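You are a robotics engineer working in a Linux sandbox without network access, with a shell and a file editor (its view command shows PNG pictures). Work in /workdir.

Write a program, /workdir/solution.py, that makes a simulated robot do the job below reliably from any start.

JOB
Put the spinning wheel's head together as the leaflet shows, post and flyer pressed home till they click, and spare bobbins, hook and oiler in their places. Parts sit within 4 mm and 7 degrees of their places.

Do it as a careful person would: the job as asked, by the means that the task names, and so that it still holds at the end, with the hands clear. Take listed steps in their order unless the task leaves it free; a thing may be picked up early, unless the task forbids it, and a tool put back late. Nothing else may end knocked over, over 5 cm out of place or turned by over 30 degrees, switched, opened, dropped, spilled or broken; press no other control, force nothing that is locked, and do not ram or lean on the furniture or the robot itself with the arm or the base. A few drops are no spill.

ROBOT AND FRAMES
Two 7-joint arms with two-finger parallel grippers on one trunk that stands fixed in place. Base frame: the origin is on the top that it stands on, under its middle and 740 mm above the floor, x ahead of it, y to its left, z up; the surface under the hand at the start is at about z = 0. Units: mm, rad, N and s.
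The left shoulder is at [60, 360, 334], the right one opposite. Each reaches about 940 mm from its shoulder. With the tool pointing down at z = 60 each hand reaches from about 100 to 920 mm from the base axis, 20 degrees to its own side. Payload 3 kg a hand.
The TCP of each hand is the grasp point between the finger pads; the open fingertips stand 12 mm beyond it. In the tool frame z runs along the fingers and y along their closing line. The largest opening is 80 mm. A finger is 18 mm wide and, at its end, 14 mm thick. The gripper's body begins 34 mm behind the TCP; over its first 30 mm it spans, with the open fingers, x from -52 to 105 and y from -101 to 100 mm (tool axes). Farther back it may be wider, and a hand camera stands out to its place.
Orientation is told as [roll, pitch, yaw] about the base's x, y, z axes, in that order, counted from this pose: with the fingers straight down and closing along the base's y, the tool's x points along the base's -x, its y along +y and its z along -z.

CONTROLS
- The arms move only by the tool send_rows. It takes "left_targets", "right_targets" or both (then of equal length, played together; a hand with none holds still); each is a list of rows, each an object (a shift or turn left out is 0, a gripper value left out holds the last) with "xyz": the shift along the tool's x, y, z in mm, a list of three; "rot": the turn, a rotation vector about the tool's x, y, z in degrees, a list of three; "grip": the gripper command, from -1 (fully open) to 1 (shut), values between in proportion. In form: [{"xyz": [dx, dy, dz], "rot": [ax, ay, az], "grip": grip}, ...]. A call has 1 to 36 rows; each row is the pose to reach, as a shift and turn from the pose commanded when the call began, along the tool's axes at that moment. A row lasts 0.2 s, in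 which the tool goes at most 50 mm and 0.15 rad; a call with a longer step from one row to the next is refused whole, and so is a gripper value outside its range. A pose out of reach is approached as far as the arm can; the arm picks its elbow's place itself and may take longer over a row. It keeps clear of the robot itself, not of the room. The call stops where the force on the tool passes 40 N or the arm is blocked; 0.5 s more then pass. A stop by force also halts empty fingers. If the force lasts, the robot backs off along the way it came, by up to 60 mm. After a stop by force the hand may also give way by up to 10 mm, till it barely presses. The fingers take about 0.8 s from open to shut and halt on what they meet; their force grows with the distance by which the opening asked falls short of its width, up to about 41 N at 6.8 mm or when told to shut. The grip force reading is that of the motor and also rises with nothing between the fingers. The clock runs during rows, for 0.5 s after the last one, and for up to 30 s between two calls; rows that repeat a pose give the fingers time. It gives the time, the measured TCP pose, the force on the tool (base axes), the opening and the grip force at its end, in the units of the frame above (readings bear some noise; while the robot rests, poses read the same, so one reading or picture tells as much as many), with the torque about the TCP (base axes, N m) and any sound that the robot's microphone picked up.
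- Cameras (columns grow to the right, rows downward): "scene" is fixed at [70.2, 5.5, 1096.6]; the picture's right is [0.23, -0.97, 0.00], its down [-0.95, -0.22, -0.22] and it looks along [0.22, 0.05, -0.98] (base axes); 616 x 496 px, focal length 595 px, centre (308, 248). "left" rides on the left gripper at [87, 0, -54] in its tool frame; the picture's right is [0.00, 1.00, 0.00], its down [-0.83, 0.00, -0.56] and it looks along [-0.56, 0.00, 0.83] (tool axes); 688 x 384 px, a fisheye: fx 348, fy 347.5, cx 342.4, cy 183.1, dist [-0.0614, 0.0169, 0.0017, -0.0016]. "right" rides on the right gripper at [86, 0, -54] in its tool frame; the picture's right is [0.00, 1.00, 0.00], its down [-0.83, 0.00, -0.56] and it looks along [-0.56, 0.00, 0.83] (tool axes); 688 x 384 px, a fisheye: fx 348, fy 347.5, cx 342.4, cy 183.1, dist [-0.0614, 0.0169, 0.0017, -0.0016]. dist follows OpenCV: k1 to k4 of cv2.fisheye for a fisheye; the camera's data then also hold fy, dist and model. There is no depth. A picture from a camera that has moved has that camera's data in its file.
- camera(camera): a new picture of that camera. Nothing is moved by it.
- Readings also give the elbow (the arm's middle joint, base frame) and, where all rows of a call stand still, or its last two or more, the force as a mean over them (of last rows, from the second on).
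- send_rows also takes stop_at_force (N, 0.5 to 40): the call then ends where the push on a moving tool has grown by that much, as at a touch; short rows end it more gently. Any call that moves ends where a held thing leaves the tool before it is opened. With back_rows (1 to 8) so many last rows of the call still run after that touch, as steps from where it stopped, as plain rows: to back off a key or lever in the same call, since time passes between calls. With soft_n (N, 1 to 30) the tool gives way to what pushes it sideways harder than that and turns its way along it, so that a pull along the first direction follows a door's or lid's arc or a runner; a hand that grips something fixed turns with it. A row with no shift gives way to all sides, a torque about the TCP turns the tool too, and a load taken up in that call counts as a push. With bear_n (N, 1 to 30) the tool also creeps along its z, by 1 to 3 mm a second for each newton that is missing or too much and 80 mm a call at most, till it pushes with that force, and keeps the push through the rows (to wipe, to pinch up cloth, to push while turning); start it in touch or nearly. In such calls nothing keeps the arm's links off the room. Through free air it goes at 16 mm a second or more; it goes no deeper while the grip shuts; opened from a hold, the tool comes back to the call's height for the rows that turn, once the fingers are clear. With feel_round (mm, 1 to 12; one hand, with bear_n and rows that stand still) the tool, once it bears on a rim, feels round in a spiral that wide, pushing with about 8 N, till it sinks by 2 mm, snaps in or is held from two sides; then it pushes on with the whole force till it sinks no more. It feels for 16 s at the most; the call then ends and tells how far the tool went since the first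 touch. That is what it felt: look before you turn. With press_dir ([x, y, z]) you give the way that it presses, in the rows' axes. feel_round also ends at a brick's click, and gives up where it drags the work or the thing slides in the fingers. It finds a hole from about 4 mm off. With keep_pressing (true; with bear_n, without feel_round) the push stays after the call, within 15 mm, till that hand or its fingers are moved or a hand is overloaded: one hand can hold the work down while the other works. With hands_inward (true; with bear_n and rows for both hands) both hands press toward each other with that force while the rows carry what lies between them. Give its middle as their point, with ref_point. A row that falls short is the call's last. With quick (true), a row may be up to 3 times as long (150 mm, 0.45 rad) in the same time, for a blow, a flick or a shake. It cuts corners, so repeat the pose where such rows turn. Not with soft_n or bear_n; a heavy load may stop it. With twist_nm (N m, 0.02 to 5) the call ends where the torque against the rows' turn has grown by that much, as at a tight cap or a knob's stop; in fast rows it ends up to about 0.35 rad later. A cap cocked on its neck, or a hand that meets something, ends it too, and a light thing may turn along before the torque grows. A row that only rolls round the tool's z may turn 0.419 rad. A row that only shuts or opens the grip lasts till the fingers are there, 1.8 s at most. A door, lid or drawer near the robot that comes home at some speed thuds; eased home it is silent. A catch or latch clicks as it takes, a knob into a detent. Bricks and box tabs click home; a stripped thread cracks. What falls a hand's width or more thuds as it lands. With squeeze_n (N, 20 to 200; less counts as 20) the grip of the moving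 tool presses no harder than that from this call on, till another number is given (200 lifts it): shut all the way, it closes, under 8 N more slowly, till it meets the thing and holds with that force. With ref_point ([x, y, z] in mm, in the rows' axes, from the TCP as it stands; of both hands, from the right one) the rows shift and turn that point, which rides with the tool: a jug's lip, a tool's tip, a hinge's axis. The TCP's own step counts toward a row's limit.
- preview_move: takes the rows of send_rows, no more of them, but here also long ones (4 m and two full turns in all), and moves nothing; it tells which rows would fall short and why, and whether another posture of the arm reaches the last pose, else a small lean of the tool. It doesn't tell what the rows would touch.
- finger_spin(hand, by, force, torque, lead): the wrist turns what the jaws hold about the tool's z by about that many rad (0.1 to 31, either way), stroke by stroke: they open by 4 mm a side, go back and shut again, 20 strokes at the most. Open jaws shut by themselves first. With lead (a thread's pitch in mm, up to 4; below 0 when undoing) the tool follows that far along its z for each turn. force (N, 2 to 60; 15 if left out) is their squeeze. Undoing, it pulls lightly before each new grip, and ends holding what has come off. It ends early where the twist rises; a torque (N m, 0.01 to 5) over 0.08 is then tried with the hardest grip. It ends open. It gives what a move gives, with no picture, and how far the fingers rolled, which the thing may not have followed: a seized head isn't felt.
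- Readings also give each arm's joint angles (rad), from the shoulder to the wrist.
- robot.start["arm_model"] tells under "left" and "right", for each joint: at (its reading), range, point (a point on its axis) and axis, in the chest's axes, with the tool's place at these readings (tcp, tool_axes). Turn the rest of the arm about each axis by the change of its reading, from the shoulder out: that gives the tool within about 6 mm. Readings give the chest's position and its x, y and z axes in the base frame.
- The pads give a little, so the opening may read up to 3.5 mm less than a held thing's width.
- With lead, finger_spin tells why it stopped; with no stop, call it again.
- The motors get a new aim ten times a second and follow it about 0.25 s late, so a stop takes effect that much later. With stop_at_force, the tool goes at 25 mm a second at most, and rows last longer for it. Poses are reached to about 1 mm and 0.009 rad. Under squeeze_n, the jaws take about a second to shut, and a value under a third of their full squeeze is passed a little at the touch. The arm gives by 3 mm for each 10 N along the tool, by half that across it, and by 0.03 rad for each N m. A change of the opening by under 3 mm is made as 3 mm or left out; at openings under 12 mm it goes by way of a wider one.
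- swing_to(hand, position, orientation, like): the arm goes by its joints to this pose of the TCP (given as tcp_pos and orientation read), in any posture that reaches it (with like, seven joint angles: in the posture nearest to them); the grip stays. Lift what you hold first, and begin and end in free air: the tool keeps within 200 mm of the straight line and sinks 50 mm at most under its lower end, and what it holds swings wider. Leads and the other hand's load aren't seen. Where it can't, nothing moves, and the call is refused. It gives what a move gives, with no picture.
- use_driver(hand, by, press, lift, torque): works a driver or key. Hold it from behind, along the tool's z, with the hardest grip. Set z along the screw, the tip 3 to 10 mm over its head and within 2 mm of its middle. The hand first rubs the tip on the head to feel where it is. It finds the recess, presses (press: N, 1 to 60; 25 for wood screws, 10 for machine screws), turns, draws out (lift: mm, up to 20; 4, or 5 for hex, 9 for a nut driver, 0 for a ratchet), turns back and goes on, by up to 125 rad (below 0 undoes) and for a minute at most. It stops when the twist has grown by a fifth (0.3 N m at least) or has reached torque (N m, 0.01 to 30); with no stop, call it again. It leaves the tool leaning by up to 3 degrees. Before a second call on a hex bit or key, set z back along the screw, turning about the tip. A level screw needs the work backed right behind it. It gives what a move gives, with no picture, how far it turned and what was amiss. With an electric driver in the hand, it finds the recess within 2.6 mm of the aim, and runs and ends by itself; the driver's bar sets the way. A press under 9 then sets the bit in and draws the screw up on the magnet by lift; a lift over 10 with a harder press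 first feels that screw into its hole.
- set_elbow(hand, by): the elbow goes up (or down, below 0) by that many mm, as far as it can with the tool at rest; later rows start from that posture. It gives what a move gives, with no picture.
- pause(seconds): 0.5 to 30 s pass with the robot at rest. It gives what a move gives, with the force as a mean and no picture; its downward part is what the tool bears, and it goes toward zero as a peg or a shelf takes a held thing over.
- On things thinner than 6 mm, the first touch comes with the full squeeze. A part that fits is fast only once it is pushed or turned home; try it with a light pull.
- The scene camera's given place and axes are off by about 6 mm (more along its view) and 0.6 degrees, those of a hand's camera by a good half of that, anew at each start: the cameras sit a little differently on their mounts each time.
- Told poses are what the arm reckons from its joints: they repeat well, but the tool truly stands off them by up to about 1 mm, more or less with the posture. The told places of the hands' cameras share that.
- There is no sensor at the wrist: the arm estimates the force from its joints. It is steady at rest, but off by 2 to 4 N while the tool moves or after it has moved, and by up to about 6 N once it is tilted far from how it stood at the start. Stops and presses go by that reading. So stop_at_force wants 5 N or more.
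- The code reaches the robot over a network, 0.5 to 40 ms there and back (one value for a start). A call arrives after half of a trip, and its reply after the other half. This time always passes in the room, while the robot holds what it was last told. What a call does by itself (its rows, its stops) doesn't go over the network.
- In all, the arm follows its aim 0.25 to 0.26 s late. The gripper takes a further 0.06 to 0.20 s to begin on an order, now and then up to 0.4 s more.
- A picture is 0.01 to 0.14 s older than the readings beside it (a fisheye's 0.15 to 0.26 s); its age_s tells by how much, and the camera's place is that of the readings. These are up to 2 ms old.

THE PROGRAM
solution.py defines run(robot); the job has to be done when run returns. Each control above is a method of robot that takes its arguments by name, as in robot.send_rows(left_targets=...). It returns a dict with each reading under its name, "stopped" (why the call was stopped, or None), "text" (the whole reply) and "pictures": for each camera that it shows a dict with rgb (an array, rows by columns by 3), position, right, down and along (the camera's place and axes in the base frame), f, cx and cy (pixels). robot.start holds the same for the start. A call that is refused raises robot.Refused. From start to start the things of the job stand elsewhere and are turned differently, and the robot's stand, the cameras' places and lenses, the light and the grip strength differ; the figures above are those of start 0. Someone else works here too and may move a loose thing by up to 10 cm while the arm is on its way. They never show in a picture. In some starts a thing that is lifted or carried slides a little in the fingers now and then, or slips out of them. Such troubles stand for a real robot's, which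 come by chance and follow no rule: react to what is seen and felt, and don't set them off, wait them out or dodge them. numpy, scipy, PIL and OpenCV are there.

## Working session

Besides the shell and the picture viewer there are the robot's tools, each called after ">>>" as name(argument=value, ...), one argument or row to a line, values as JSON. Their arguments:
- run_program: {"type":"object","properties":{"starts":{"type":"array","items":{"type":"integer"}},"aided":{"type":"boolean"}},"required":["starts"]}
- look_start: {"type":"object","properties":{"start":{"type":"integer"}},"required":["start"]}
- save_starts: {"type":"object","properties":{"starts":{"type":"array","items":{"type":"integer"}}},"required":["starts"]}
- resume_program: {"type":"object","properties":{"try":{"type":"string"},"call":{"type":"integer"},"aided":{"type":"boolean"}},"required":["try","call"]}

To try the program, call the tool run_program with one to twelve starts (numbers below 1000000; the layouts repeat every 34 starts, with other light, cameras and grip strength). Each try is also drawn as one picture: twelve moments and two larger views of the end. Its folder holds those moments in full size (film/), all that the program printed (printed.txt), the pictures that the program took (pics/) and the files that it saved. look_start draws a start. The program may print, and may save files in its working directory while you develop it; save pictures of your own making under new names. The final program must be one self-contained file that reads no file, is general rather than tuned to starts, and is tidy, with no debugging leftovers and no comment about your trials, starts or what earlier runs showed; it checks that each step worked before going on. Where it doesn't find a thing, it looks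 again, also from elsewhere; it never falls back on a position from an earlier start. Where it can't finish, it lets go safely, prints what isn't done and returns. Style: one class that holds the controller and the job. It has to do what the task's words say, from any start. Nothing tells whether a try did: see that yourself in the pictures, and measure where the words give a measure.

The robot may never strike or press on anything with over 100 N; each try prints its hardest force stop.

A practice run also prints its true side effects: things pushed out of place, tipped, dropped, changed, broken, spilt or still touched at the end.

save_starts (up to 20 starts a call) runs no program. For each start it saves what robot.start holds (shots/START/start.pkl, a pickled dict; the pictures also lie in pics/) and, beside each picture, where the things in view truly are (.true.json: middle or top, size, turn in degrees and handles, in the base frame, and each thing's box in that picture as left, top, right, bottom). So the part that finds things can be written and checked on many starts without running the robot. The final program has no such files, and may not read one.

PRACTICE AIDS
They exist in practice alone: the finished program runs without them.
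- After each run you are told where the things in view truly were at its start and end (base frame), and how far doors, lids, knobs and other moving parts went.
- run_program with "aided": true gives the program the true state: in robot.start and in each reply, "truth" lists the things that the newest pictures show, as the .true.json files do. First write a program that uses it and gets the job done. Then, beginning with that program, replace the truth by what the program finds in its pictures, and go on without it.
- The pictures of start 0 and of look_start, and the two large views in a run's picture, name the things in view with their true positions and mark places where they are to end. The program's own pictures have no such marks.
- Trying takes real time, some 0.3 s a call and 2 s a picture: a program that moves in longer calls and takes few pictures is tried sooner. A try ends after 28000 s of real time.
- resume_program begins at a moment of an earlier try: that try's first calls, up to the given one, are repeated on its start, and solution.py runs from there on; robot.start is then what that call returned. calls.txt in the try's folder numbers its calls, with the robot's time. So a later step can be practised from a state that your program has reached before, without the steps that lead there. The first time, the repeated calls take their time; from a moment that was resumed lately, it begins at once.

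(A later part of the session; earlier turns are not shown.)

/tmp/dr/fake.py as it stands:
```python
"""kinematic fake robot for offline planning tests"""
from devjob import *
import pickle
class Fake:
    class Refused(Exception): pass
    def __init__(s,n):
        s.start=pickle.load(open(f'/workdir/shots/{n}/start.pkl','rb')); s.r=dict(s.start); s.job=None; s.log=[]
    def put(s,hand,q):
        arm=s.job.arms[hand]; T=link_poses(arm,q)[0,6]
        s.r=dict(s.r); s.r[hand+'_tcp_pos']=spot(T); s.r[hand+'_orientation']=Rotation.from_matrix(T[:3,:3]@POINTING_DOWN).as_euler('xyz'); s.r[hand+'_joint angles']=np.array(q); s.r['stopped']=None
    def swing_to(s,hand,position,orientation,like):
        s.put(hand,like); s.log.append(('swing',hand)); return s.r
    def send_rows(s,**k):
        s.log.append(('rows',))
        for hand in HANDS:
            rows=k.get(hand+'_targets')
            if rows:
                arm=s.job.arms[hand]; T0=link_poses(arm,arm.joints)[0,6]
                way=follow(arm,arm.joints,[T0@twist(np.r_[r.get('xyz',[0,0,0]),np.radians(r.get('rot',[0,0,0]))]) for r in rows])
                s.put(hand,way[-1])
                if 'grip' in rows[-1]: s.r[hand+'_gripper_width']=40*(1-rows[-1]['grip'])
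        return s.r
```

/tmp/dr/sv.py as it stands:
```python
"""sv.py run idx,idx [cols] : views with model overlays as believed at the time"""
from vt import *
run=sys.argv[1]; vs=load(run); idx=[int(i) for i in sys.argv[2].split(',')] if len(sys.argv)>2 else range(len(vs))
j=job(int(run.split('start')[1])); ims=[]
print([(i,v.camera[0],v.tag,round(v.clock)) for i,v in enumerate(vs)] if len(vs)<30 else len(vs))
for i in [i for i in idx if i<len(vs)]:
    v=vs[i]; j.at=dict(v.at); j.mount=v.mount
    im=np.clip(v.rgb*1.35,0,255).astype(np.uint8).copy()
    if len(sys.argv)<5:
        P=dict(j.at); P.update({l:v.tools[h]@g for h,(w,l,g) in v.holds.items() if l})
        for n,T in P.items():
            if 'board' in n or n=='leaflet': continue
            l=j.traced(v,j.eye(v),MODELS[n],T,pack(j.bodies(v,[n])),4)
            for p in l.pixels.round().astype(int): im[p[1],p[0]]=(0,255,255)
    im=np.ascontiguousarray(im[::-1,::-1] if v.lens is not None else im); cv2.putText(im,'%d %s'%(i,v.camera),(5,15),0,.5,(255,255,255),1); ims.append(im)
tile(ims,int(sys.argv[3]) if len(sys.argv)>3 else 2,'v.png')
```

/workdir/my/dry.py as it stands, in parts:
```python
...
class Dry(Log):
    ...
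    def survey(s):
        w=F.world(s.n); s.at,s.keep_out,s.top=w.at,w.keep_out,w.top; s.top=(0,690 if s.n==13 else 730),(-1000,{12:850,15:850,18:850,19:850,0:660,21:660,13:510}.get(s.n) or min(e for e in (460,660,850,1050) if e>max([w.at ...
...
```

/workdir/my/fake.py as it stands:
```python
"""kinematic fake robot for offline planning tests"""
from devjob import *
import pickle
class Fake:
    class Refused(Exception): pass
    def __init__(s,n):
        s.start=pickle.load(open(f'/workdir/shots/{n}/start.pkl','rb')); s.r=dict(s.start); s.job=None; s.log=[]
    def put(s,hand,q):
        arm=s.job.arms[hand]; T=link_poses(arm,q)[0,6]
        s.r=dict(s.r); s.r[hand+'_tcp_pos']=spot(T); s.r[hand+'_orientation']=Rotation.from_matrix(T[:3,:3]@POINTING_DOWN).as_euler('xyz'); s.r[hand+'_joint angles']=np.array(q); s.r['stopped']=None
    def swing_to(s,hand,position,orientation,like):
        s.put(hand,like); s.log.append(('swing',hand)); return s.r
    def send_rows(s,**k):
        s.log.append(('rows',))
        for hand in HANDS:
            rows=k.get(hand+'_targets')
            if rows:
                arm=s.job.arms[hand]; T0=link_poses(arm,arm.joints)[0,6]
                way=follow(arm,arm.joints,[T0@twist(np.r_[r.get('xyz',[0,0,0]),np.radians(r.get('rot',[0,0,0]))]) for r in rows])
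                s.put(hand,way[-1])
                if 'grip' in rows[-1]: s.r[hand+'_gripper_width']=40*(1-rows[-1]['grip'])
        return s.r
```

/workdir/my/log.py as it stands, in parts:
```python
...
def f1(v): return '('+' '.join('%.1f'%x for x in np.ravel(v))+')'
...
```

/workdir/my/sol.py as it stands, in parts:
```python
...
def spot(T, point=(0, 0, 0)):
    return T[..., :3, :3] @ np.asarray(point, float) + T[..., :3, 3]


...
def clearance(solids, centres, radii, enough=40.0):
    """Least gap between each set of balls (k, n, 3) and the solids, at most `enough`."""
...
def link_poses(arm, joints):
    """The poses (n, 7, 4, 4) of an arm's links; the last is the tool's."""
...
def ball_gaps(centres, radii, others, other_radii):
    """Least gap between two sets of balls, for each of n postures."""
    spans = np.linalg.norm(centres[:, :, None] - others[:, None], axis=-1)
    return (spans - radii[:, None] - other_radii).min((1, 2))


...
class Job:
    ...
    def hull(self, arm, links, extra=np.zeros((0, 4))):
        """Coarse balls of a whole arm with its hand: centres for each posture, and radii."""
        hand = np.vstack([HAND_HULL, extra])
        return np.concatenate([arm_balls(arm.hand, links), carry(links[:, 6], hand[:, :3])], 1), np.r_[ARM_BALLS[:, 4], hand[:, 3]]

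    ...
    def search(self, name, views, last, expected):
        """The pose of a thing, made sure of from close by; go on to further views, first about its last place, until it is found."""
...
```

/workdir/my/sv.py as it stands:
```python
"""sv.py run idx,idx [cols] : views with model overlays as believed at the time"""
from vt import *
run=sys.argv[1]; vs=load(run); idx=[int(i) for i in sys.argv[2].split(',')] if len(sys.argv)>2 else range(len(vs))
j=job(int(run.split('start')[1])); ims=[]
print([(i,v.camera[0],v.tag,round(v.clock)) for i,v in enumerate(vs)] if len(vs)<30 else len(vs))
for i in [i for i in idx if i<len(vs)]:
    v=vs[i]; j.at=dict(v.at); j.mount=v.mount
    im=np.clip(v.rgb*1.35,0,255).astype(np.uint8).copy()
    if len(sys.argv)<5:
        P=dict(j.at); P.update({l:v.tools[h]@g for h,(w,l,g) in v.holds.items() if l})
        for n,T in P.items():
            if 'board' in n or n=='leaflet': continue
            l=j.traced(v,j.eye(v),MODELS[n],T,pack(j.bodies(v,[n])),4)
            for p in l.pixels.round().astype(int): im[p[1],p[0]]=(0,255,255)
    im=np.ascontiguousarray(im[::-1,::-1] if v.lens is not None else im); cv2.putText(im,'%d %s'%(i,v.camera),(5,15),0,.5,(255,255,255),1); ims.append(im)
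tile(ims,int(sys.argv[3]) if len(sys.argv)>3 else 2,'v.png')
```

View /workdir/runs/035_start249/film.png

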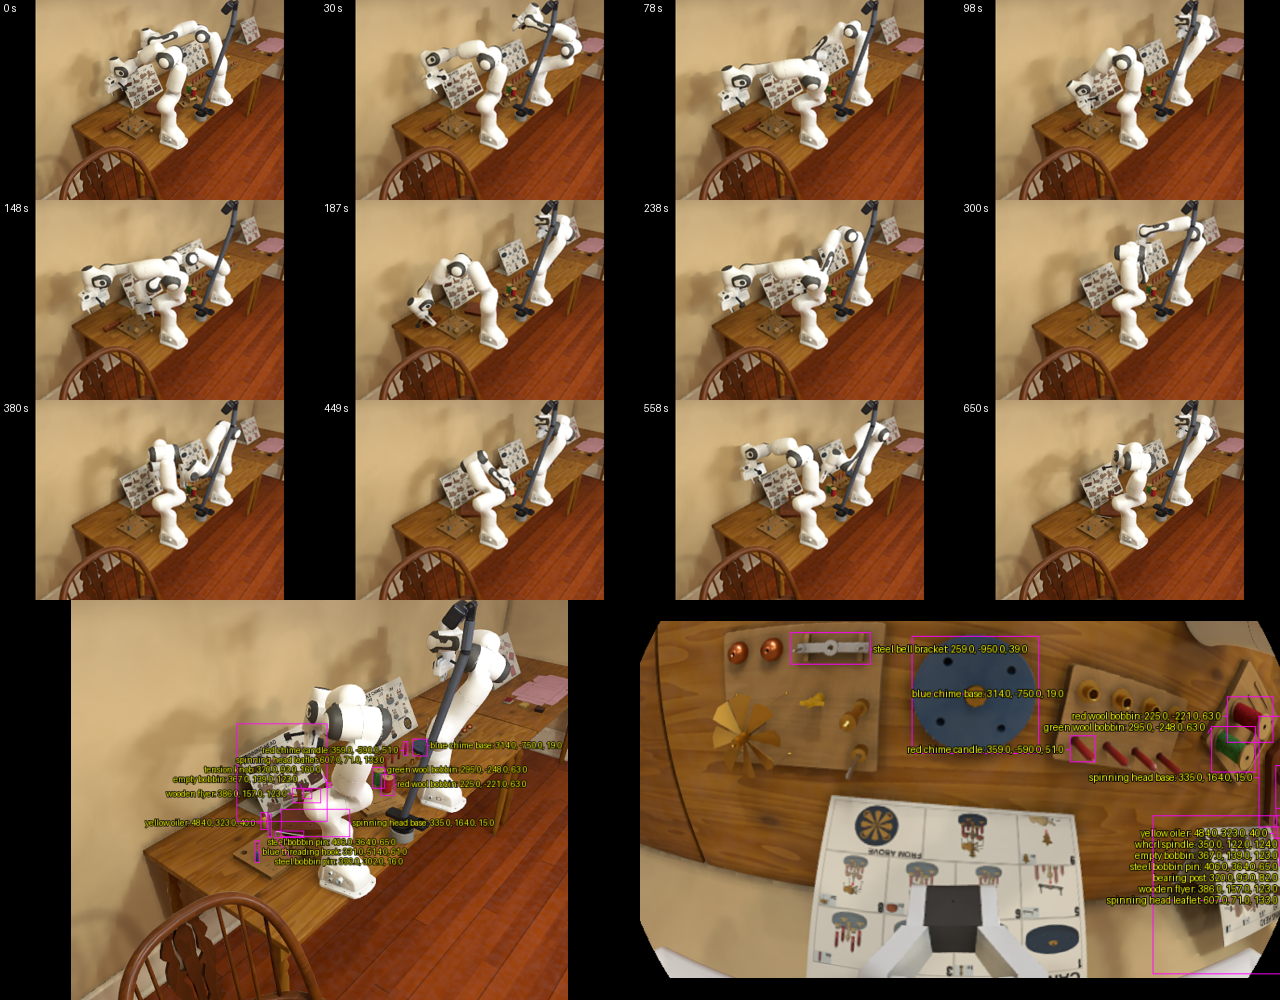

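```bash
cd /workdir/my; python3 sv.py ../runs/035_start249 60,61,62,63 2; cat vt.py; cd ..; grep -h -A12 "slipped out" runs/0[23]*/log.txt | grep -c thud; grep -h thud runs/0[23]*/log.txt | cut -c1-100 | head -30
```

```text
66
"""offline vision test helpers"""
import sys; sys.path.insert(0,'/workdir/my')
from sol import *
import sol, pickle, time
from lib import tile, rmat
np.set_printoptions(precision=3,suppress=True,linewidth=200)
def view_of(l):
    v=read_picture(l['pic']); v.camera=l['hand']; st=l['st']; v.tools={}
    for h in HANDS:
        T=shift(*st[h+'_tcp_pos']); T[:3,:3]=rmat(st[h+'_orientation']); v.tools[h]=T
    if v.camera in HANDS: v.tools[v.camera]=v.told@inverse(CAMERA_MOUNT)
    v.widths={h:st[h+'_gripper_width'] for h in HANDS}; v.rgb=l['pic']['rgb']
    return v
def item(name,T,sigma=(5,5,0,0,0,.05),hand=None,only=None,model=None,axes=None):
    return SimpleNamespace(name=name,model=model or MODELS[name],pose=T,hand=hand,only=only,sigma=np.array(sigma,float),axes=shift(*T[:3,3]) if axes is None else axes)
def overlay(job,views,idx,scale=2,crop=None,pad=15,only=None):
    ims=[]
    for v in idx:
        im=cv2.resize(np.clip(views[v].rgb*1.25,0,255).astype(np.uint8),None,fx=scale,fy=scale,interpolation=cv2.INTER_CUBIC); allp=[]
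        for vv,i,line,miss,clear,slope in job.dbg:
            if vv!=v or (only is not None and i not in only): continue
            allp.append(line.pixels)
            for p,m,c in list(zip(line.pixels,miss,clear))[::2]:
                q=((p+.5)*scale).astype(int)
                im[q[1]-(scale>2):q[1]+1,q[0]-(scale>2):q[0]+1]=(0,255,0) if abs(m)<1 and c>.3 else (0,200,255)
        if crop and allp:
            p=np.vstack(allp); a=np.maximum(p.min(0)-pad,0)*scale; b=(p.max(0)+pad)*scale
            im=im[int(a[1]):int(b[1]),int(a[0]):int(b[0])]
        ims.append(im[::-1,::-1] if views[v].lens is not None else im)
    return ims
def chains(job,i):
    acc={}
    for vv,ii,line,miss,clear,slope in job.dbg:
        if ii!=i: continue
        mm=miss/np.linalg.norm(slope,axis=1)
        for r in np.unique(line.run):
            k=(line.run==r)&(clear>.4)&(line.weight>.9)
            if k.sum()>5: acc.setdefault(tuple(np.round(line.points[line.run==r][:,2].mean(keepdims=True)).astype(int))+(int(r),),[]).append(np.median(mm[k]))
    print({(int(k[0]),k[1]):'%.2f(%d)'%(np.median(v),len(v)) for k,v in sorted(acc.items())})
def load(run):
    vs=[]
    for d in pickle.load(open(f'/workdir/runs/{run}/views.pkl','rb')):
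        v=SimpleNamespace(**d); v.image=cv2.GaussianBlur(v.rgb.astype(np.float32),(0,0),0.7); v.tint=tints(v.rgb); vs.append(v)
    return vs
def job(n):
    from fake import Fake, layout
    f=Fake(n%34); j=Job(f); f.job=j; j.at=layout(n%34); return j
1
 1046 #389 v86       ! stopped (left hand): the held thing left the tool; the commanded pose is now 
  530 #186 v57       ! None [] thud F (-0.3 0.7 -1.9) (4.4 -2.1 0.1)
```

View /workdir/my/v.png

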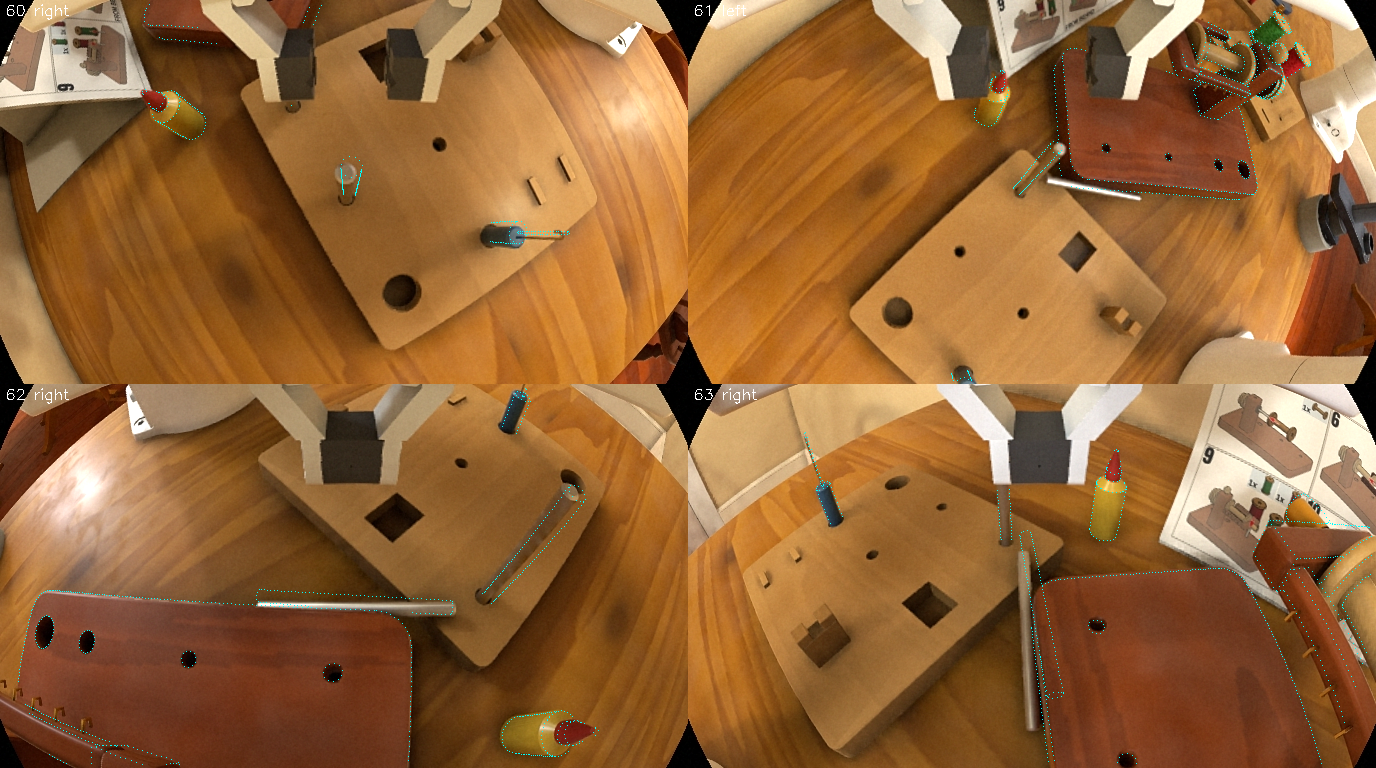

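```bash
cd /workdir/runs/035_start235; grep -v -E "refit|  fit |in_place| PUT|took|let go|aim |enter" log.txt | cut -c1-240 | sed -n '/SEE_TO empty/,/SEE_TO flyer/p;/SEE_TO hook/,$p' | head -70; cd ../035_start231;  grep -v -E "refit|  fit |in_place| PUT|took|let go|aim |enter" log.txt | cut -c1-200 | sed -n '/SEE_TO empty/,/SEE_TO knob/p' | head -70
```

```text
  311 #149 v39  SEE_TO empty bobbin
  311 #149 v39   TAKE empty bobbin right hold 0 False (0.0 0.0 0.0) (-1.0 0.0 -0.0) 20.6 0.0
  323 #151 v39   swing refused left 1 [1.2, -0.91, 0.42, 2.94, 0.08, 1.24, 1.25] [1.24, -1.29, 0.34, 2.81, 0.13, 0.97, 0.85]
  323 #151 v39   REFUSED left [1.203, -0.911, 0.417, 2.939, 0.077, 1.239, 1.255] [1.271, -1.668, 0.254, 2.672, 0.186, 0.692, 0.45] [0.677, 0.442, 0.422, 1.869, -0.044, 1.211, -1.937] [101.  87.  80.  89. 110. 164. 174.] [40. 40. 37. 32. 40.
  324 #152 v39   swing refused left 1 [1.22, -1.29, 0.35, 2.8, 0.15, 0.97, 0.84] [1.27, -1.67, 0.25, 2.67, 0.19, 0.69, 0.45]
  347 #166 v40    swing refused right 1 [0.95, -0.16, -0.43, 2.28, -2.65, -0.52, -1.26] [0.49, 0.22, 0.18, 2.3, -1.57, -0.25, -1.61]
  347 #166 v40    REFUSED right [0.949, -0.157, -0.429, 2.278, -2.648, -0.52, -1.264] [0.028, 0.59, 0.789, 2.322, -0.486, 0.027, -1.962] [0.349, -0.506, -1.197, 2.053, -0.506, 1.398, -0.798] [370. 311. 274. 263. 273. 292. 302.] [40. 40. 40.
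  347 #167 v40    swing refused right 0 [0.95, -0.16, -0.43, 2.28, -2.65, -0.52, -1.26] [0.72, 0.03, -0.12, 2.29, -2.11, -0.38, -1.44]
  347 #167 v40      refused half
  349 #168 v40    swing refused right 0 [1.02, 0.03, -0.43, 2.29, -2.09, -0.39, -1.45] [0.49, 0.22, 0.18, 2.3, -1.57, -0.25, -1.61]
  349 #168 v40      refused half
  351 #169 v40    swing refused right 1 [0.48, 0.22, 0.19, 2.3, -1.55, -0.24, -1.63] [0.03, 0.59, 0.79, 2.32, -0.49, 0.03, -1.96]
  351 #170 v40    swing refused right 0 [0.48, 0.22, 0.19, 2.3, -1.55, -0.24, -1.63] [0.25, 0.4, 0.49, 2.31, -1.02, -0.11, -1.79]
  351 #170 v40      refused half
  352 #171 v40    swing refused right 0 [0.25, 0.41, 0.5, 2.31, -1.03, -0.1, -1.79] [0.03, 0.59, 0.79, 2.32, -0.49, 0.03, -1.96]
  352 #171 v40      refused half
  354 #172 v40    BACK_SPINDLE
  359 #176 v40     swing refused left 1 [0.52, -1.11, 0.85, 2.72, -2.79, -0.52, -2.03] [0.47, -1.05, 1.09, 2.8, -2.67, -0.47, -1.98]
  359 #176 v40     REFUSED left [0.522, -1.11, 0.846, 2.716, -2.786, -0.518, -2.028] [0.413, -0.991, 1.325, 2.885, -2.553, -0.432, -1.934] [0.019, 0.599, 0.792, 2.316, -0.52, 0.031, -1.939] [117. 110. 108. 112. 122. 135. 148.] [31. 24. 19. 
  360 #177 v40     swing refused left 1 [0.47, -1.05, 1.09, 2.8, -2.68, -0.48, -1.97] [0.41, -0.99, 1.33, 2.88, -2.55, -0.43, -1.93]
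  360 #178 v40     swing refused left 0 [0.47, -1.05, 1.09, 2.8, -2.68, -0.48, -1.97] [0.44, -1.02, 1.21, 2.84, -2.61, -0.45, -1.95]
  360 #178 v40       refused half
  361 #179 v40     swing refused left 0 [0.44, -1.02, 1.21, 2.84, -2.62, -0.45, -1.95] [0.41, -0.99, 1.33, 2.88, -2.55, -0.43, -1.93]
  361 #179 v40       refused half
  361 #180 v40     reach failed 1 back_spindle
  361 #180 v40     state 3
  372 #184 v40    BACK_SPINDLE
  372 #185 v40     swing refused left 1 [0.44, -1.02, 1.21, 2.84, -2.62, -0.45, -1.95] [0.43, -1.0, 1.27, 2.86, -2.59, -0.44, -1.94]
  372 #185 v40     REFUSED left [0.443, -1.016, 1.208, 2.84, -2.621, -0.452, -1.948] [0.413, -0.991, 1.325, 2.885, -2.553, -0.432, -1.934] [0.358, -0.508, -1.203, 2.051, -0.51, 1.401, -0.796] [266. 269. 273. 277. 281. 285. 290.] [12. 12. 12
  372 #186 v40     swing refused left 1 [0.43, -1.0, 1.27, 2.86, -2.59, -0.44, -1.94] [0.41, -0.99, 1.33, 2.88, -2.55, -0.43, -1.93]
  372 #187 v40     swing refused left 0 [0.43, -1.0, 1.27, 2.86, -2.59, -0.44, -1.94] [0.42, -1.0, 1.3, 2.87, -2.57, -0.44, -1.94]
  372 #187 v40       refused half
  373 #188 v40     swing refused left 0 [0.42, -1.0, 1.3, 2.87, -2.58, -0.44, -1.93] [0.41, -0.99, 1.33, 2.88, -2.55, -0.43, -1.93]
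  373 #188 v40       refused half
  373 #189 v40     reach failed 1 back_spindle
  373 #189 v40     state 4
  373 #189 v40   >>> Setback with the empty bobbin: there is no clear way there.
  389 #196 v40    OBSERVE
  392 #199 v42    BACK_SPINDLE
  392 #199 v42     reach failed 0 back_spindle
  392 #199 v42     state 5
  404 #203 v42    BACK_SPINDLE
  404 #203 v42     reach failed 0 back_spindle
  404 #203 v42     state 6
  404 #203 v42   >>> Setback with the empty bobbin: there is no clear way there.
  404 #203 v42   LAY_ASIDE left
  404 #203 v42   LAY_ASIDE right
  404 #203 v42    DETOUR empty bobbin
  404 #203 v42    DETOUR empty bobbin
  404 #203 v42    DETOUR empty bobbin
  404 #203 v42    SET_DOWN right (600.0 -280.0 26.7)
  448 #211 v43   TAKE empty bobbin right hold 2 False (0.0 0.0 -8.0) (-1.0 0.0 -0.3) 20.6 0.0
  476 #222 v44    OBSERVE
  476 #222 v44     reach failed 0 observe
  476 #222 v44     state 7
  480 #225 v46    BACK_SPINDLE
  496 #230 v46     spindle out 0.0 err(0.2 -1.2 0.7) tilt 90
  511 #241 v51  SEE_TO flyer
  853 #435 v79  SEE_TO hook
  853 #435 v79   TAKE hook left hold 18 False (0.0 0.0 85.0) (0.0 0.0 -1.0) 1.6 0.0
  864 #440 v79   swing refused left 1 [0.35, -0.5, -1.2, 2.05, -0.5, 1.4, -0.8] [0.5, -0.76, -1.27, 2.51, -0.87, 1.23, -0.71]
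  864 #440 v79   REFUSED left [0.347, -0.503, -1.199, 2.053, -0.497, 1.398, -0.799] [0.644, -1.012, -1.349, 2.959, -1.245, 1.062, -0.622] [0.354, -0.508, -1.201, 2.051, -0.506, 1.403, -0.796] [473. 474. 475. 477. 479. 481. 483.] [40. 40. 40
  865 #441 v79   swing refused left 1 [0.47, -0.71, -1.26, 2.51, -0.84, 1.2, -0.74] [0.64, -1.01, -1.35, 2.96, -1.25, 1.06, -0.62]
  865 #442 v79   swing refused left 0 [0.47, -0.71, -1.26, 2.51, -0.84, 1.2, -0.74] [0.56, -0.86, -1.3, 2.74, -1.04, 1.13, -0.68]
  865 #442 v79     refused half
  866 #443 v79   swing refused left 0 [0.55, -0.84, -1.29, 2.74, -1.03, 1.11, -0.69] [0.64, -1.01, -1.35, 2.96, -1.25, 1.06, -0.62]
  866 #443 v79     refused half
  866 #445 v79   swing refused left 1 [0.55, -0.84, -1.29, 2.74, -1.03, 1.11, -0.69] [0.6, -0.94, -1.33, 2.85, -1.14, 1.1, -0.26]
  866 #445 v79   REFUSED left [0.55, -0.84, -1.293, 2.738, -1.026, 1.114, -0.688] [0.652, -1.039, -1.359, 2.957, -1.26, 1.087, 0.172] [0.356, -0.506, -1.204, 2.049, -0.506, 1.401, -0.798] [479. 479. 480. 481. 482. 482. 483.] [40. 40. 40. 40
  868 #446 v79   swing refused left 1 [0.62, -0.99, -1.34, 2.84, -1.17, 1.14, -0.24] [0.65, -1.04, -1.36, 2.96, -1.26, 1.09, 0.17]
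  390 #172 v41  SEE_TO empty bobbin
  390 #172 v41   MAKE_WAY empty bobbin
  390 #172 v41    DETOUR empty bobbin
  390 #172 v41    TAKE empty bobbin left hold 14 False (0.0 0.0 39.0) (-1.0 0.0 -0.0) 52 0.0
  448 #185 v42       ! stopped in row 2 (left hand): the force on the tool changed by as much as w []  F (0.3 -0.7 -0.4) (1.5 0.4 0.5)
  449 #186 v42   >>> Setback with the empty bobbin: the fingers met something beside the empty bobbin.
  449 #186 v42   MAKE_WAY empty bobbin
  449 #186 v42    DETOUR empty bobbin
  449 #186 v42    TAKE empty bobbin left hold 14 False (0.0 0.0 39.0) (-1.0 0.0 -0.0) 52 0.0
  487 #192 v43    SET_DOWN left (520.0 400.0 42.5)
  500 #198 v43        ! stopped in row 9 (left hand): the force on the tool changed by as much as w []  F (-2.1 3.9 -1.4) (1.0 0.5 1.1)
  502 #201 v44     LOCATE empty bobbin
  506 #203 v45      find empty bobbin 1  6s
  518 #205 v46      find empty bobbin 2 0.35 raised (513.7 406.3 41.9) err(-1.3 0.3 -1.1) tilt 180  8s
  529 #207 v47      find empty bobbin 1 0.30 raised (514.4 405.0 41.5) err(-0.6 -1.0 -1.5) tilt 180  1s
  534 #209 v48      find empty bobbin 2 0.39  (514.2 406.4 42.5) err(-0.8 0.4 -0.5) tilt 180 0.32 1s
  534 #209 v48   >>> Setback with the empty bobbin: the empty bobbin had moved.
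  534 #209 v48   LAY_ASIDE left
  534 #209 v48   LAY_ASIDE right
  534 #209 v48   TAKE empty bobbin left hold 8 False (0.0 0.0 39.0) (-0.7 0.0 -0.7) 52 0.0
  550 #216 v49      ! stopped in row 3 (left hand): the held thing left the tool; the commanded p [[0.164, 0.353, -0.052, 2.206, -0.635, 1.201, -0.513], [0.353, -0.504, -1.199, 2.051, -0.504, 1.401, -
  550 #216 v49   >>> Setback with the empty bobbin: the empty bobbin slipped out of the fingers.
  550 #216 v49   SHED left
  551 #217 v49   LOCATE empty bobbin
  556 #219 v50    find empty bobbin 1 0.37  (517.7 474.5 25.7) err(-0.3 0.5 -0.3) tilt 90 0.37 6s
  566 #221 v51    find empty bobbin 1 0.42  (518.3 475.4 25.7) err(0.3 1.4 -0.3) tilt 90 0.35 0.35 1s
  571 #223 v52    find empty bobbin 2 0.43  (517.5 475.2 25.7) err(-0.5 1.2 -0.3) tilt 90 0.43 0.43 2s
  571 #223 v52   TAKE empty bobbin left hold 12 False (0.0 0.0 39.0) (-1.0 0.0 -0.3) 52 0.0
  600 #234 v53    OBSERVE
  610 #240 v55    BACK_SPINDLE
  610 #240 v55     reach failed 0 back_spindle
  610 #240 v55     state 6
  632 #250 v60   GAUGE_SPINDLE
  632 #250 v60    route right False 1 4s [0.95, 0.1, 0.46, 2.26, -0.67, 1.66, 0.19] [0.35, -0.5, -1.2, 2.05, -0.5, 1.4, -0.8] other [0.69, 0.58, 0.44, 1.71, -0.04, 1.44, -1.62]
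  632 #250 v60    state 7
  653 #259 v61    spindle out 0.6 err(0.2 1.0 2.0) tilt 91
  653 #259 v61  SEE_TO flyer
  653 #259 v61   TAKE flyer right hold 2 False (2.9 -0.8 31.5) (-1.0 0.3 -0.0) 16 0.0
  669 #265 v62   LOCATE bobbin board
  673 #267 v63    find bobbin board 1 0.31  (347.9 -351.7 -0.2) err(-3.1 0.2 -0.2) tilt 0 dyaw 0.4 0.26 2s
  677 #269 v64    find bobbin board 1 0.33  (350.1 -350.5 -0.2) err(-0.9 1.5 -0.2) tilt 0 dyaw 0.3 0.29 1s
  683 #271 v65    find bobbin board 2 0.34  (349.7 -351.4 -0.2) err(-1.3 0.6 -0.2) tilt 0 dyaw 0.2 0.32 2s
  683 #271 v65   LOCATE flyer
  690 #273 v66    find flyer 1 0.48 raised (378.3 -333.1 39.2) err(-1.7 -0.2 1.2) tilt 90 0.46 2s
  694 #275 v67    find flyer 1 0.41 raised (379.7 -331.9 38.5) err(-0.5 0.9 1.1) tilt 90 0.40 0.16 1s
  699 #277 v68    find flyer 2 0.40 raised (379.5 -332.7 38.5) err(-0.6 0.1 0.5) tilt 90 0.39 0.12 1s
  699 #277 v68   >>> Setback with the flyer: the flyer had moved.
  699 #277 v68   TAKE flyer right hold 14 False (3.9 -0.7 32.3) (-1.0 0.2 0.2) 16 0.0
  723 #288 v69    OBSERVE
  731 #294 v71    BACK_SPINDLE
  749 #300 v71     spindle out 0.0 err(0.0 1.0 1.8) tilt 91
  758 #307 v75    PRESS_HOME right (-1.0 -0.3 -0.0) left
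  773 #323 v75        ! None [] snap F (-16.7 -5.2 -0.8) (17.9 5.2 -1.0)
  780 #329 v76  SEE_TO knob
```

```bash
cd /workdir/my; grep -E "==|>>>|cpu" dall.txt | cut -c1-120; ls hard | wc -l; ps aux | grep dry.py | head -3; free -m
```

```text
== 27
  26 53 >>> Setback with the spindle: there is no clear way there.
  28 53 >>> Setback with the spindle: there is no clear way there.
  42 67 >>> Setback with the spindle: there is no clear way there.
 141 364 >>> The head is put together.
    27 {'swing': 138, 'snap': 60, 'rows': 166} cpu 140
== 33
 237 333 >>> The head is put together.
    33 {'swing': 130, 'snap': 56, 'rows': 147} cpu 97
== 31
 501 380 >>> The head is put together.
    31 {'swing': 143, 'snap': 62, 'rows': 175} cpu 263
== 21
 619 365 >>> The head is put together.
    21 {'swing': 141, 'snap': 59, 'rows': 165} cpu 118
== 15
 624 0 >>> Setback with the post: no hand can take the post.
 692 334 >>> The head is put together.
    15 {'swing': 117, 'snap': 60, 'rows': 157} cpu 73
== 24
 769 326 >>> The head is put together.
    24 {'swing': 111, 'snap': 60, 'rows': 155} cpu 77
== 13
 899 357 >>> The head is put together.
    13 {'swing': 134, 'snap': 59, 'rows': 164} cpu 130
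== 12
 944 305 >>> The head is put together.
    12 {'swing': 97, 'snap': 59, 'rows': 149} cpu 44
== 18
 996 302 >>> The head is put together.
    18 {'swing': 91, 'snap': 59, 'rows': 152} cpu 53
== 19
1069 323 >>> The head is put together.
    19 {'swing': 101, 'snap': 61, 'rows': 161} cpu 72
== 4
1107 288 >>> The head is put together.
    4 {'swing': 80, 'snap': 59, 'rows': 149} cpu 39
== 0
1154 282 >>> The head is put together.
    0 {'swing': 94, 'snap': 53, 'rows': 135} cpu 47
== 7
1222 331 >>> The head is put together.
    7 {'swing': 129, 'snap': 55, 'rows': 147} cpu 68
== 9
1278 316 >>> The head is put together.
    9 {'swing': 111, 'snap': 58, 'rows': 147} cpu 55
42
agent    18266  0.0  0.0   4320  2616 ?        S    02:04   0:00 grep dry.py
               total        used        free      shared  buff/cache   available
Mem:            3984         357        3418          13         441        3627
Swap:              0           0           0
```

```bash
cd /workdir/my; cat devjob.py; grep -h "REFUSED" ../runs/035*/log.txt | cut -c1-420 | head -8; grep -c "refused half" ../runs/03[2-5]*/log.txt
```

```text
"""dev subclass: truth-based world, logging"""
import sys; sys.path.insert(0,'/workdir/my')
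from sol import *
import sol, pickle, time, json
np.set_printoptions(precision=2,suppress=True,linewidth=200)
ON_SB={'spindle':shift(1,-67.5,47)@ALONG_X@shift(z=-61.3),'hook':shift(-75,2.5,6),'inner pin':shift(0,77.5,65),'outer pin':shift(75,77.5,65)}
ON_BB={'washer':shift(-85,-66.7,25)@ALONG_X,'empty bobbin':shift(12.5,-65.5,45.7)@ALONG_X,'red bobbin':shift(70,2.6,62.5),'green bobbin':shift(70,77.6,62.5),'flyer':shift(-16.8,27.3,38)@ALONG_X}
def world_of(things,leaf=None):
    th={t['name']:t for t in things}; W={}
    def P(t,z=0): return shift(t['centre'][0],t['centre'][1],z)@turn(Z,t['yaw'])
    if 'spinning head base' in th: W['base']=P(th['spinning head base'])
    if 'spinning head leaflet' in th and leaf is not None: leaf+=easel(P(th['spinning head leaflet'])@shift(y=-96.5)@turn(Z,90),420)
    if 'spindle parts board' in th: W['spindle board']=P(th['spindle parts board'])
    elif 'blue threading hook' in th: W['spindle board']=P(th['blue threading hook'])@shift(75,-2)
    if 'bobbin board' in th: W['bobbin board']=P(th['bobbin board'])
    elif 'red wool bobbin' in th: W['bobbin board']=P(th['red wool bobbin'])@shift(-70,-9)
    for b,on in (('spindle board',ON_SB),('bobbin board',ON_BB)):
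        if b in W: W.update({n:W[b]@T for n,T in on.items()})
    if 'bearing post' in th:
        t=th['bearing post']; W['post']=P(t,18)@turn(Z,180)@ALONG_X@shift(z=-50.5) if t['tilt'] else P(t,24)
    if 'tension knob' in th:
        t=th['tension knob']; W['knob']=P(t,11)@ALONG_X@shift(z=-2) if t['tilt'] else P(t,18)
    if 'yellow oiler' in th: W['oiler']=P(th['yellow oiler'])
    return W
def layout(n,leaf=None):
    th=[]
    for c in ['scene','left','right']: th+=json.load(open(f'/workdir/shots/{n}/pics/000_{c}.true.json'))['things']
    return world_of(th,leaf)
class Timed:
    def __init__(s,r): s.truths=[]; s.r=r; s.t={}; s.start=r.start; s.Refused=r.Refused
    def __getattr__(s,n):
        def f(**k):
            t=time.time()
            try:
                r=getattr(s.r,n)(**k)
                if n=='camera' and 'truth' in r: s.truths.append(r['truth'])
                return r
            finally: a=s.t.setdefault(n,[0,0]); a[0]+=1; a[1]+=time.time()-t
        return f
class Dev(Job):
    def __init__(s,robot):
        s.views=[]; s.t0=time.time(); s.tag=''
        super().__init__(Timed(robot))
    def snap(s,camera):
        v=super().snap(camera); v.tag=s.tag; v.at=dict(s.at); v.clock=s.reply['clock']; v.mount=dict(s.mount); return v
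    def swing(s,arm,joints,halvings=2):
        if halvings==1 and not getattr(s,'told',None) is s.goal:
            s.told=s.goal; o=s.other(arm); way=np.linspace(arm.joints,s.goal,7)
            s.say('REFUSED',arm.hand,arm.joints.tolist(),np.round(s.goal,3).tolist(),o.joints.tolist(),ball_gaps(*s.hull(arm,link_poses(arm,way)),*s.hull(o,link_poses(o,o.joints))).round(),s.arm_gaps(arm,link_poses(arm,way),s.obstacles()).round())
        if halvings==2: s.goal=joints
        if halvings==0: s.say('  refused half')
        return super().swing(arm,joints,halvings)
    def save(s):
        print('real',round(time.time()-s.t0),'cpu',round(time.process_time()),{k:(v[0],round(v[1])) for k,v in s.robot.t.items()})
        pickle.dump([{k:x for k,x in vars(v).items() if k not in('image','tint')} for v in s.views],open('views.pkl','wb'))
  281 #108 v25    REFUSED left [-0.171, 0.009, 0.545, 2.862, -2.175, -0.136, -1.829] [-0.51, 0.528, 1.912, 2.622, -0.906, 0.475, -0.835] [0.354, -0.506, -1.199, 2.053, -0.51, 1.4, -0.794] [409. 353. 290. 224. 158.  98.  60.] [40. 40. 40. 40. 40. 40. 40.]
  829 #352 v78     REFUSED right [0.97, -0.876, -0.555, 2.194, -0.461, 1.4, -0.145] [1.696, -1.302, 0.047, 2.33, -0.496, 1.439, 0.572] [0.604, 0.204, 0.59, 2.164, 0.445, 1.035, -2.169] [117. 114. 106.  99.  92.  86.  80.] [40. 40. 40. 40. 40. 40. 40.]
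  323 #151 v39   REFUSED left [1.203, -0.911, 0.417, 2.939, 0.077, 1.239, 1.255] [1.271, -1.668, 0.254, 2.672, 0.186, 0.692, 0.45] [0.677, 0.442, 0.422, 1.869, -0.044, 1.211, -1.937] [101.  87.  80.  89. 110. 164. 174.] [40. 40. 37. 32. 40. 40. 17.]
  347 #166 v40    REFUSED right [0.949, -0.157, -0.429, 2.278, -2.648, -0.52, -1.264] [0.028, 0.59, 0.789, 2.322, -0.486, 0.027, -1.962] [0.349, -0.506, -1.197, 2.053, -0.506, 1.398, -0.798] [370. 311. 274. 263. 273. 292. 302.] [40. 40. 40. 40. 40. 40. 40.]
  359 #176 v40     REFUSED left [0.522, -1.11, 0.846, 2.716, -2.786, -0.518, -2.028] [0.413, -0.991, 1.325, 2.885, -2.553, -0.432, -1.934] [0.019, 0.599, 0.792, 2.316, -0.52, 0.031, -1.939] [117. 110. 108. 112. 122. 135. 148.] [31. 24. 19. 15. 12. 12. 10.]
  372 #185 v40     REFUSED left [0.443, -1.016, 1.208, 2.84, -2.621, -0.452, -1.948] [0.413, -0.991, 1.325, 2.885, -2.553, -0.432, -1.934] [0.358, -0.508, -1.203, 2.051, -0.51, 1.401, -0.796] [266. 269. 273. 277. 281. 285. 290.] [12. 12. 12. 12. 13. 11. 10.]
  864 #440 v79   REFUSED left [0.347, -0.503, -1.199, 2.053, -0.497, 1.398, -0.799] [0.644, -1.012, -1.349, 2.959, -1.245, 1.062, -0.622] [0.354, -0.508, -1.201, 2.051, -0.506, 1.403, -0.796] [473. 474. 475. 477. 479. 481. 483.] [40. 40. 40. 40. 40. 40. 40.]
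  866 #445 v79   REFUSED left [0.55, -0.84, -1.293, 2.738, -1.026, 1.114, -0.688] [0.652, -1.039, -1.359, 2.957, -1.26, 1.087, 0.172] [0.356, -0.506, -1.204, 2.049, -0.506, 1.401, -0.798] [479. 479. 480. 481. 482. 482. 483.] [40. 40. 40. 40. 40. 40. 40.]
../runs/032_start157/log.txt:4
../runs/033_start145/log.txt:5
../runs/033_start148/log.txt:0
../runs/033_start149/log.txt:5
../runs/033_start154/log.txt:2
../runs/033_start158/log.txt:0
../runs/033_start191/log.txt:14
../runs/035_start231/log.txt:2
../runs/035_start235/log.txt:26
../runs/035_start237/log.txt:2
../runs/035_start239/log.txt:0
../runs/035_start240/log.txt:0
../runs/035_start249/log.txt:0
```

```bash
cd /workdir/my; export OMP_NUM_THREADS=1 OPENBLAS_NUM_THREADS=1; cat > z4.py <<'Q'
from dry import *
import dry,re,glob; dry.V=False
j=Dry(31); j.survey(); j.at={}
R=[];A=[]
for f in sorted(glob.glob('../runs/035*/log.txt')):
    L=[l for l in open(f) if 'swing refused' in l or 'reach failed' in l]
    E=[]
    for l in L:
        m=re.search(r'#(\d+) .*swing refused (\w+) (\d) (\[.*?\]) (\[.*?\])',l)
        if m: E.append((int(m[1]),m[2],int(m[3]),np.array(eval(m[4])),np.array(eval(m[5]))))
    for a,b in zip(E,E[1:]+[None]):
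        A.append((a[1],a[3]))
    for a in E:
        if a[2]==0: R.append((f[-11:-8],)+a)
def feats(hand,q):
    arm=j.arms[hand]; links=link_poses(arm,q); c,r=j.hull(arm,links); link=np.r_[ARM_LINK,np.full(len(r)-len(ARM_LINK),7)]
    out=[]
    for lo in (4,5,6,7):
        m=link==lo
        out.append('%d:'%lo+'/'.join('%.0f'%ball_gaps(c[:,m],r[m],c[:,link==u],r[link==u])[0] for u in (0,1,2))+' T%.0f'%clearance(TRUNK,c[:,m],r[m],200)[0])
    return ' '.join(out)+' tcp'+f1(spot(links[0,6]))
for r in R: print(r[0],r[1],r[2][0],r[4].tolist(),'->',r[5].tolist(),feats(r[2],r[5]))
Q
python3 z4.py | cut -c1-260
```

```text
231 109 l [-0.17, 0.01, 0.55, 2.86, -2.17, -0.14, -1.83] -> [-0.26, 0.14, 0.89, 2.8, -1.86, 0.02, -1.58] 4:110/56/67 T96 5:177/98/227 T161 6:185/137/298 T125 7:196/204/383 T86 tcp(253.0 88.6 92.5)
231 110 l [-0.21, 0.13, 0.85, 2.8, -1.85, 0.01, -1.58] -> [-0.34, 0.27, 1.23, 2.74, -1.54, 0.17, -1.33] 4:131/44/67 T112 5:207/134/262 T165 6:237/176/328 T131 7:234/215/388 T84 tcp(214.2 0.7 113.1)
235 167 r [0.95, -0.16, -0.43, 2.28, -2.65, -0.52, -1.26] -> [0.72, 0.03, -0.12, 2.29, -2.11, -0.38, -1.44] 4:223/160/67 T200 5:285/253/219 T200 6:321/303/295 T200 7:360/338/371 T200 tcp(388.4 29.2 277.6)
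235 168 r [1.02, 0.03, -0.43, 2.29, -2.09, -0.39, -1.45] -> [0.49, 0.22, 0.18, 2.3, -1.57, -0.25, -1.61] 4:232/156/67 T200 5:337/284/236 T200 6:373/338/316 T200 7:411/395/404 T200 tcp(401.5 87.3 222.3)
235 170 r [0.48, 0.22, 0.19, 2.3, -1.55, -0.24, -1.63] -> [0.25, 0.4, 0.49, 2.31, -1.02, -0.11, -1.79] 4:257/158/67 T200 5:333/301/259 T200 6:405/362/339 T200 7:426/413/431 T200 tcp(417.4 110.9 169.6)
235 171 r [0.25, 0.41, 0.5, 2.31, -1.03, -0.1, -1.79] -> [0.03, 0.59, 0.79, 2.32, -0.49, 0.03, -1.96] 4:282/157/67 T200 5:321/281/283 T200 6:410/374/359 T200 7:411/398/437 T200 tcp(401.1 119.7 126.2)
235 178 l [0.47, -1.05, 1.09, 2.8, -2.68, -0.48, -1.97] -> [0.44, -1.02, 1.21, 2.84, -2.61, -0.45, -1.95] 4:180/84/67 T92 5:132/29/166 T53 6:76/21/223 T62 7:70/55/268 T69 tcp(130.2 107.4 209.3)
235 179 l [0.44, -1.02, 1.21, 2.84, -2.62, -0.45, -1.95] -> [0.41, -0.99, 1.33, 2.88, -2.55, -0.43, -1.93] 4:164/62/67 T91 5:113/19/162 T53 6:53/24/221 T46 7:49/61/270 T49 tcp(126.6 129.8 173.8)
235 187 l [0.43, -1.0, 1.27, 2.86, -2.59, -0.44, -1.94] -> [0.42, -1.0, 1.3, 2.87, -2.57, -0.44, -1.94] 4:170/68/67 T90 5:118/21/163 T52 6:58/22/221 T50 7:53/58/268 T53 tcp(127.3 124.8 182.9)
235 188 l [0.42, -1.0, 1.3, 2.87, -2.58, -0.44, -1.93] -> [0.41, -0.99, 1.33, 2.88, -2.55, -0.43, -1.93] 4:164/62/67 T91 5:113/19/162 T53 6:53/24/221 T46 7:49/61/270 T49 tcp(126.6 129.8 173.8)
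235 442 l [0.47, -0.71, -1.26, 2.51, -0.84, 1.2, -0.74] -> [0.56, -0.86, -1.3, 2.74, -1.04, 1.13, -0.68] 4:67/99/67 T150 5:135/223/262 T200 6:151/234/330 T200 7:139/219/330 T183 tcp(332.1 576.4 177.9)
235 443 l [0.55, -0.84, -1.29, 2.74, -1.03, 1.11, -0.69] -> [0.64, -1.01, -1.35, 2.96, -1.25, 1.06, -0.62] 4:-10/52/67 T72 5:64/152/232 T133 6:102/172/310 T140 7:107/171/317 T120 tcp(329.2 465.9 145.3)
235 447 l [0.62, -0.99, -1.34, 2.84, -1.17, 1.14, -0.24] -> [0.63, -1.01, -1.35, 2.9, -1.22, 1.11, -0.03] 4:9/65/67 T91 5:83/171/240 T153 6:137/205/332 T177 7:137/200/319 T156 tcp(332.3 496.5 151.8)
235 450 l [0.62, -0.99, -1.34, 2.84, -1.17, 1.14, -0.24] -> [0.63, -1.0, -1.35, 2.87, -1.2, 1.13, 0.06] 4:19/71/67 T101 5:93/181/244 T163 6:148/218/336 T190 7:136/212/316 T169 tcp(333.0 510.1 154.5)
235 451 l [0.6, -0.94, -1.32, 2.88, -1.16, 1.07, 0.04] -> [0.63, -1.02, -1.35, 2.9, -1.22, 1.12, 0.36] 4:9/65/67 T91 5:83/171/240 T153 6:145/225/332 T199 7:116/192/308 T141 tcp(331.8 496.2 152.4)
235 454 l [0.6, -0.94, -1.32, 2.88, -1.16, 1.07, 0.04] -> [0.61, -0.96, -1.33, 2.9, -1.18, 1.06, -0.19] 4:13/66/67 T94 5:84/171/240 T153 6:131/200/333 T172 7:131/195/330 T151 tcp(333.3 497.7 153.3)
235 455 l [0.61, -0.95, -1.32, 2.9, -1.17, 1.05, -0.2] -> [0.62, -0.97, -1.33, 2.92, -1.2, 1.06, -0.42] 4:6/62/67 T87 5:77/165/237 T147 6:117/187/323 T157 7:118/183/328 T136 tcp(332.0 487.3 150.9)
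235 458 l [0.61, -0.95, -1.32, 2.9, -1.17, 1.05, -0.2] -> [0.62, -0.98, -1.34, 2.91, -1.2, 1.07, -0.5] 4:8/64/67 T89 5:80/168/239 T150 6:116/188/320 T158 7:117/183/325 T137 tcp(332.5 491.9 151.2)
235 461 l [0.61, -0.95, -1.32, 2.9, -1.17, 1.05, -0.2] -> [0.62, -0.97, -1.33, 2.92, -1.19, 1.06, -0.17] 4:6/62/67 T88 5:77/165/237 T147 6:128/195/330 T166 7:128/190/327 T146 tcp(331.5 486.0 150.9)
235 464 l [0.61, -0.95, -1.32, 2.9, -1.17, 1.05, -0.2] -> [0.62, -0.97, -1.33, 2.91, -1.19, 1.06, -0.11] 4:9/64/67 T90 5:80/168/239 T150 6:133/201/331 T172 7:133/196/325 T152 tcp(334.1 490.6 152.8)
235 467 l [0.61, -0.95, -1.32, 2.9, -1.17, 1.05, -0.2] -> [0.62, -0.97, -1.33, 2.91, -1.2, 1.06, -0.83] 4:9/64/67 T90 5:80/168/239 T150 6:110/186/310 T156 7:111/182/316 T135 tcp(334.6 491.9 152.8)
235 470 l [0.61, -0.95, -1.32, 2.9, -1.17, 1.05, -0.2] -> [0.62, -0.97, -1.33, 2.91, -1.2, 1.06, 0.09] 4:9/64/67 T90 5:80/168/239 T150 6:145/211/331 T183 7:129/206/317 T158 tcp(334.6 491.9 152.8)
235 473 l [0.61, -0.95, -1.32, 2.9, -1.17, 1.05, -0.2] -> [0.62, -0.97, -1.33, 2.92, -1.19, 1.06, -0.96] 4:6/62/67 T88 5:77/165/237 T147 6:107/184/307 T153 7:108/180/312 T132 tcp(331.5 486.0 150.9)
235 476 l [0.61, -0.95, -1.32, 2.9, -1.17, 1.05, -0.2] -> [0.62, -0.97, -1.33, 2.92, -1.19, 1.06, -0.17] 4:6/62/67 T88 5:77/165/237 T147 6:128/195/330 T166 7:128/190/327 T146 tcp(331.5 486.0 150.9)
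235 479 l [0.61, -0.95, -1.32, 2.9, -1.17, 1.05, -0.2] -> [0.62, -0.97, -1.33, 2.92, -1.19, 1.06, -0.89] 4:6/62/67 T88 5:77/165/237 T147 6:107/183/308 T152 7:108/179/313 T131 tcp(331.5 486.0 150.9)
235 482 l [0.61, -0.95, -1.32, 2.9, -1.17, 1.05, -0.2] -> [0.62, -0.97, -1.33, 2.91, -1.19, 1.06, -0.11] 4:9/64/67 T90 5:80/168/239 T150 6:133/201/331 T172 7:133/196/325 T152 tcp(334.1 490.6 152.8)
235 485 l [0.61, -0.95, -1.32, 2.9, -1.17, 1.05, -0.2] -> [0.62, -0.98, -1.33, 2.91, -1.2, 1.07, -0.69] 4:9/64/67 T90 5:80/168/239 T150 6:111/185/313 T155 7:112/181/318 T135 tcp(334.1 491.6 153.4)
235 488 l [0.61, -0.95, -1.32, 2.9, -1.17, 1.05, -0.2] -> [0.62, -0.97, -1.33, 2.91, -1.2, 1.06, -0.83] 4:9/64/67 T90 5:80/168/239 T150 6:110/186/310 T156 7:111/182/316 T135 tcp(334.6 491.9 152.8)
237 185 r [-0.48, -0.09, 0.94, 2.58, 1.8, -0.23, -0.43] -> [-0.62, -0.16, 0.83, 2.49, 1.49, -0.22, -0.7] 4:263/138/67 T200 5:309/228/252 T200 6:337/277/333 T200 7:353/306/409 T200 tcp(582.2 -387.5 325.9)
237 186 r [-0.63, -0.16, 0.85, 2.49, 1.48, -0.22, -0.68] -> [-0.75, -0.24, 0.72, 2.4, 1.19, -0.21, -0.97] 4:274/149/67 T200 5:342/261/258 T200 6:394/331/339 T200 7:406/353/433 T200 tcp(610.8 -489.4 439.0)
```

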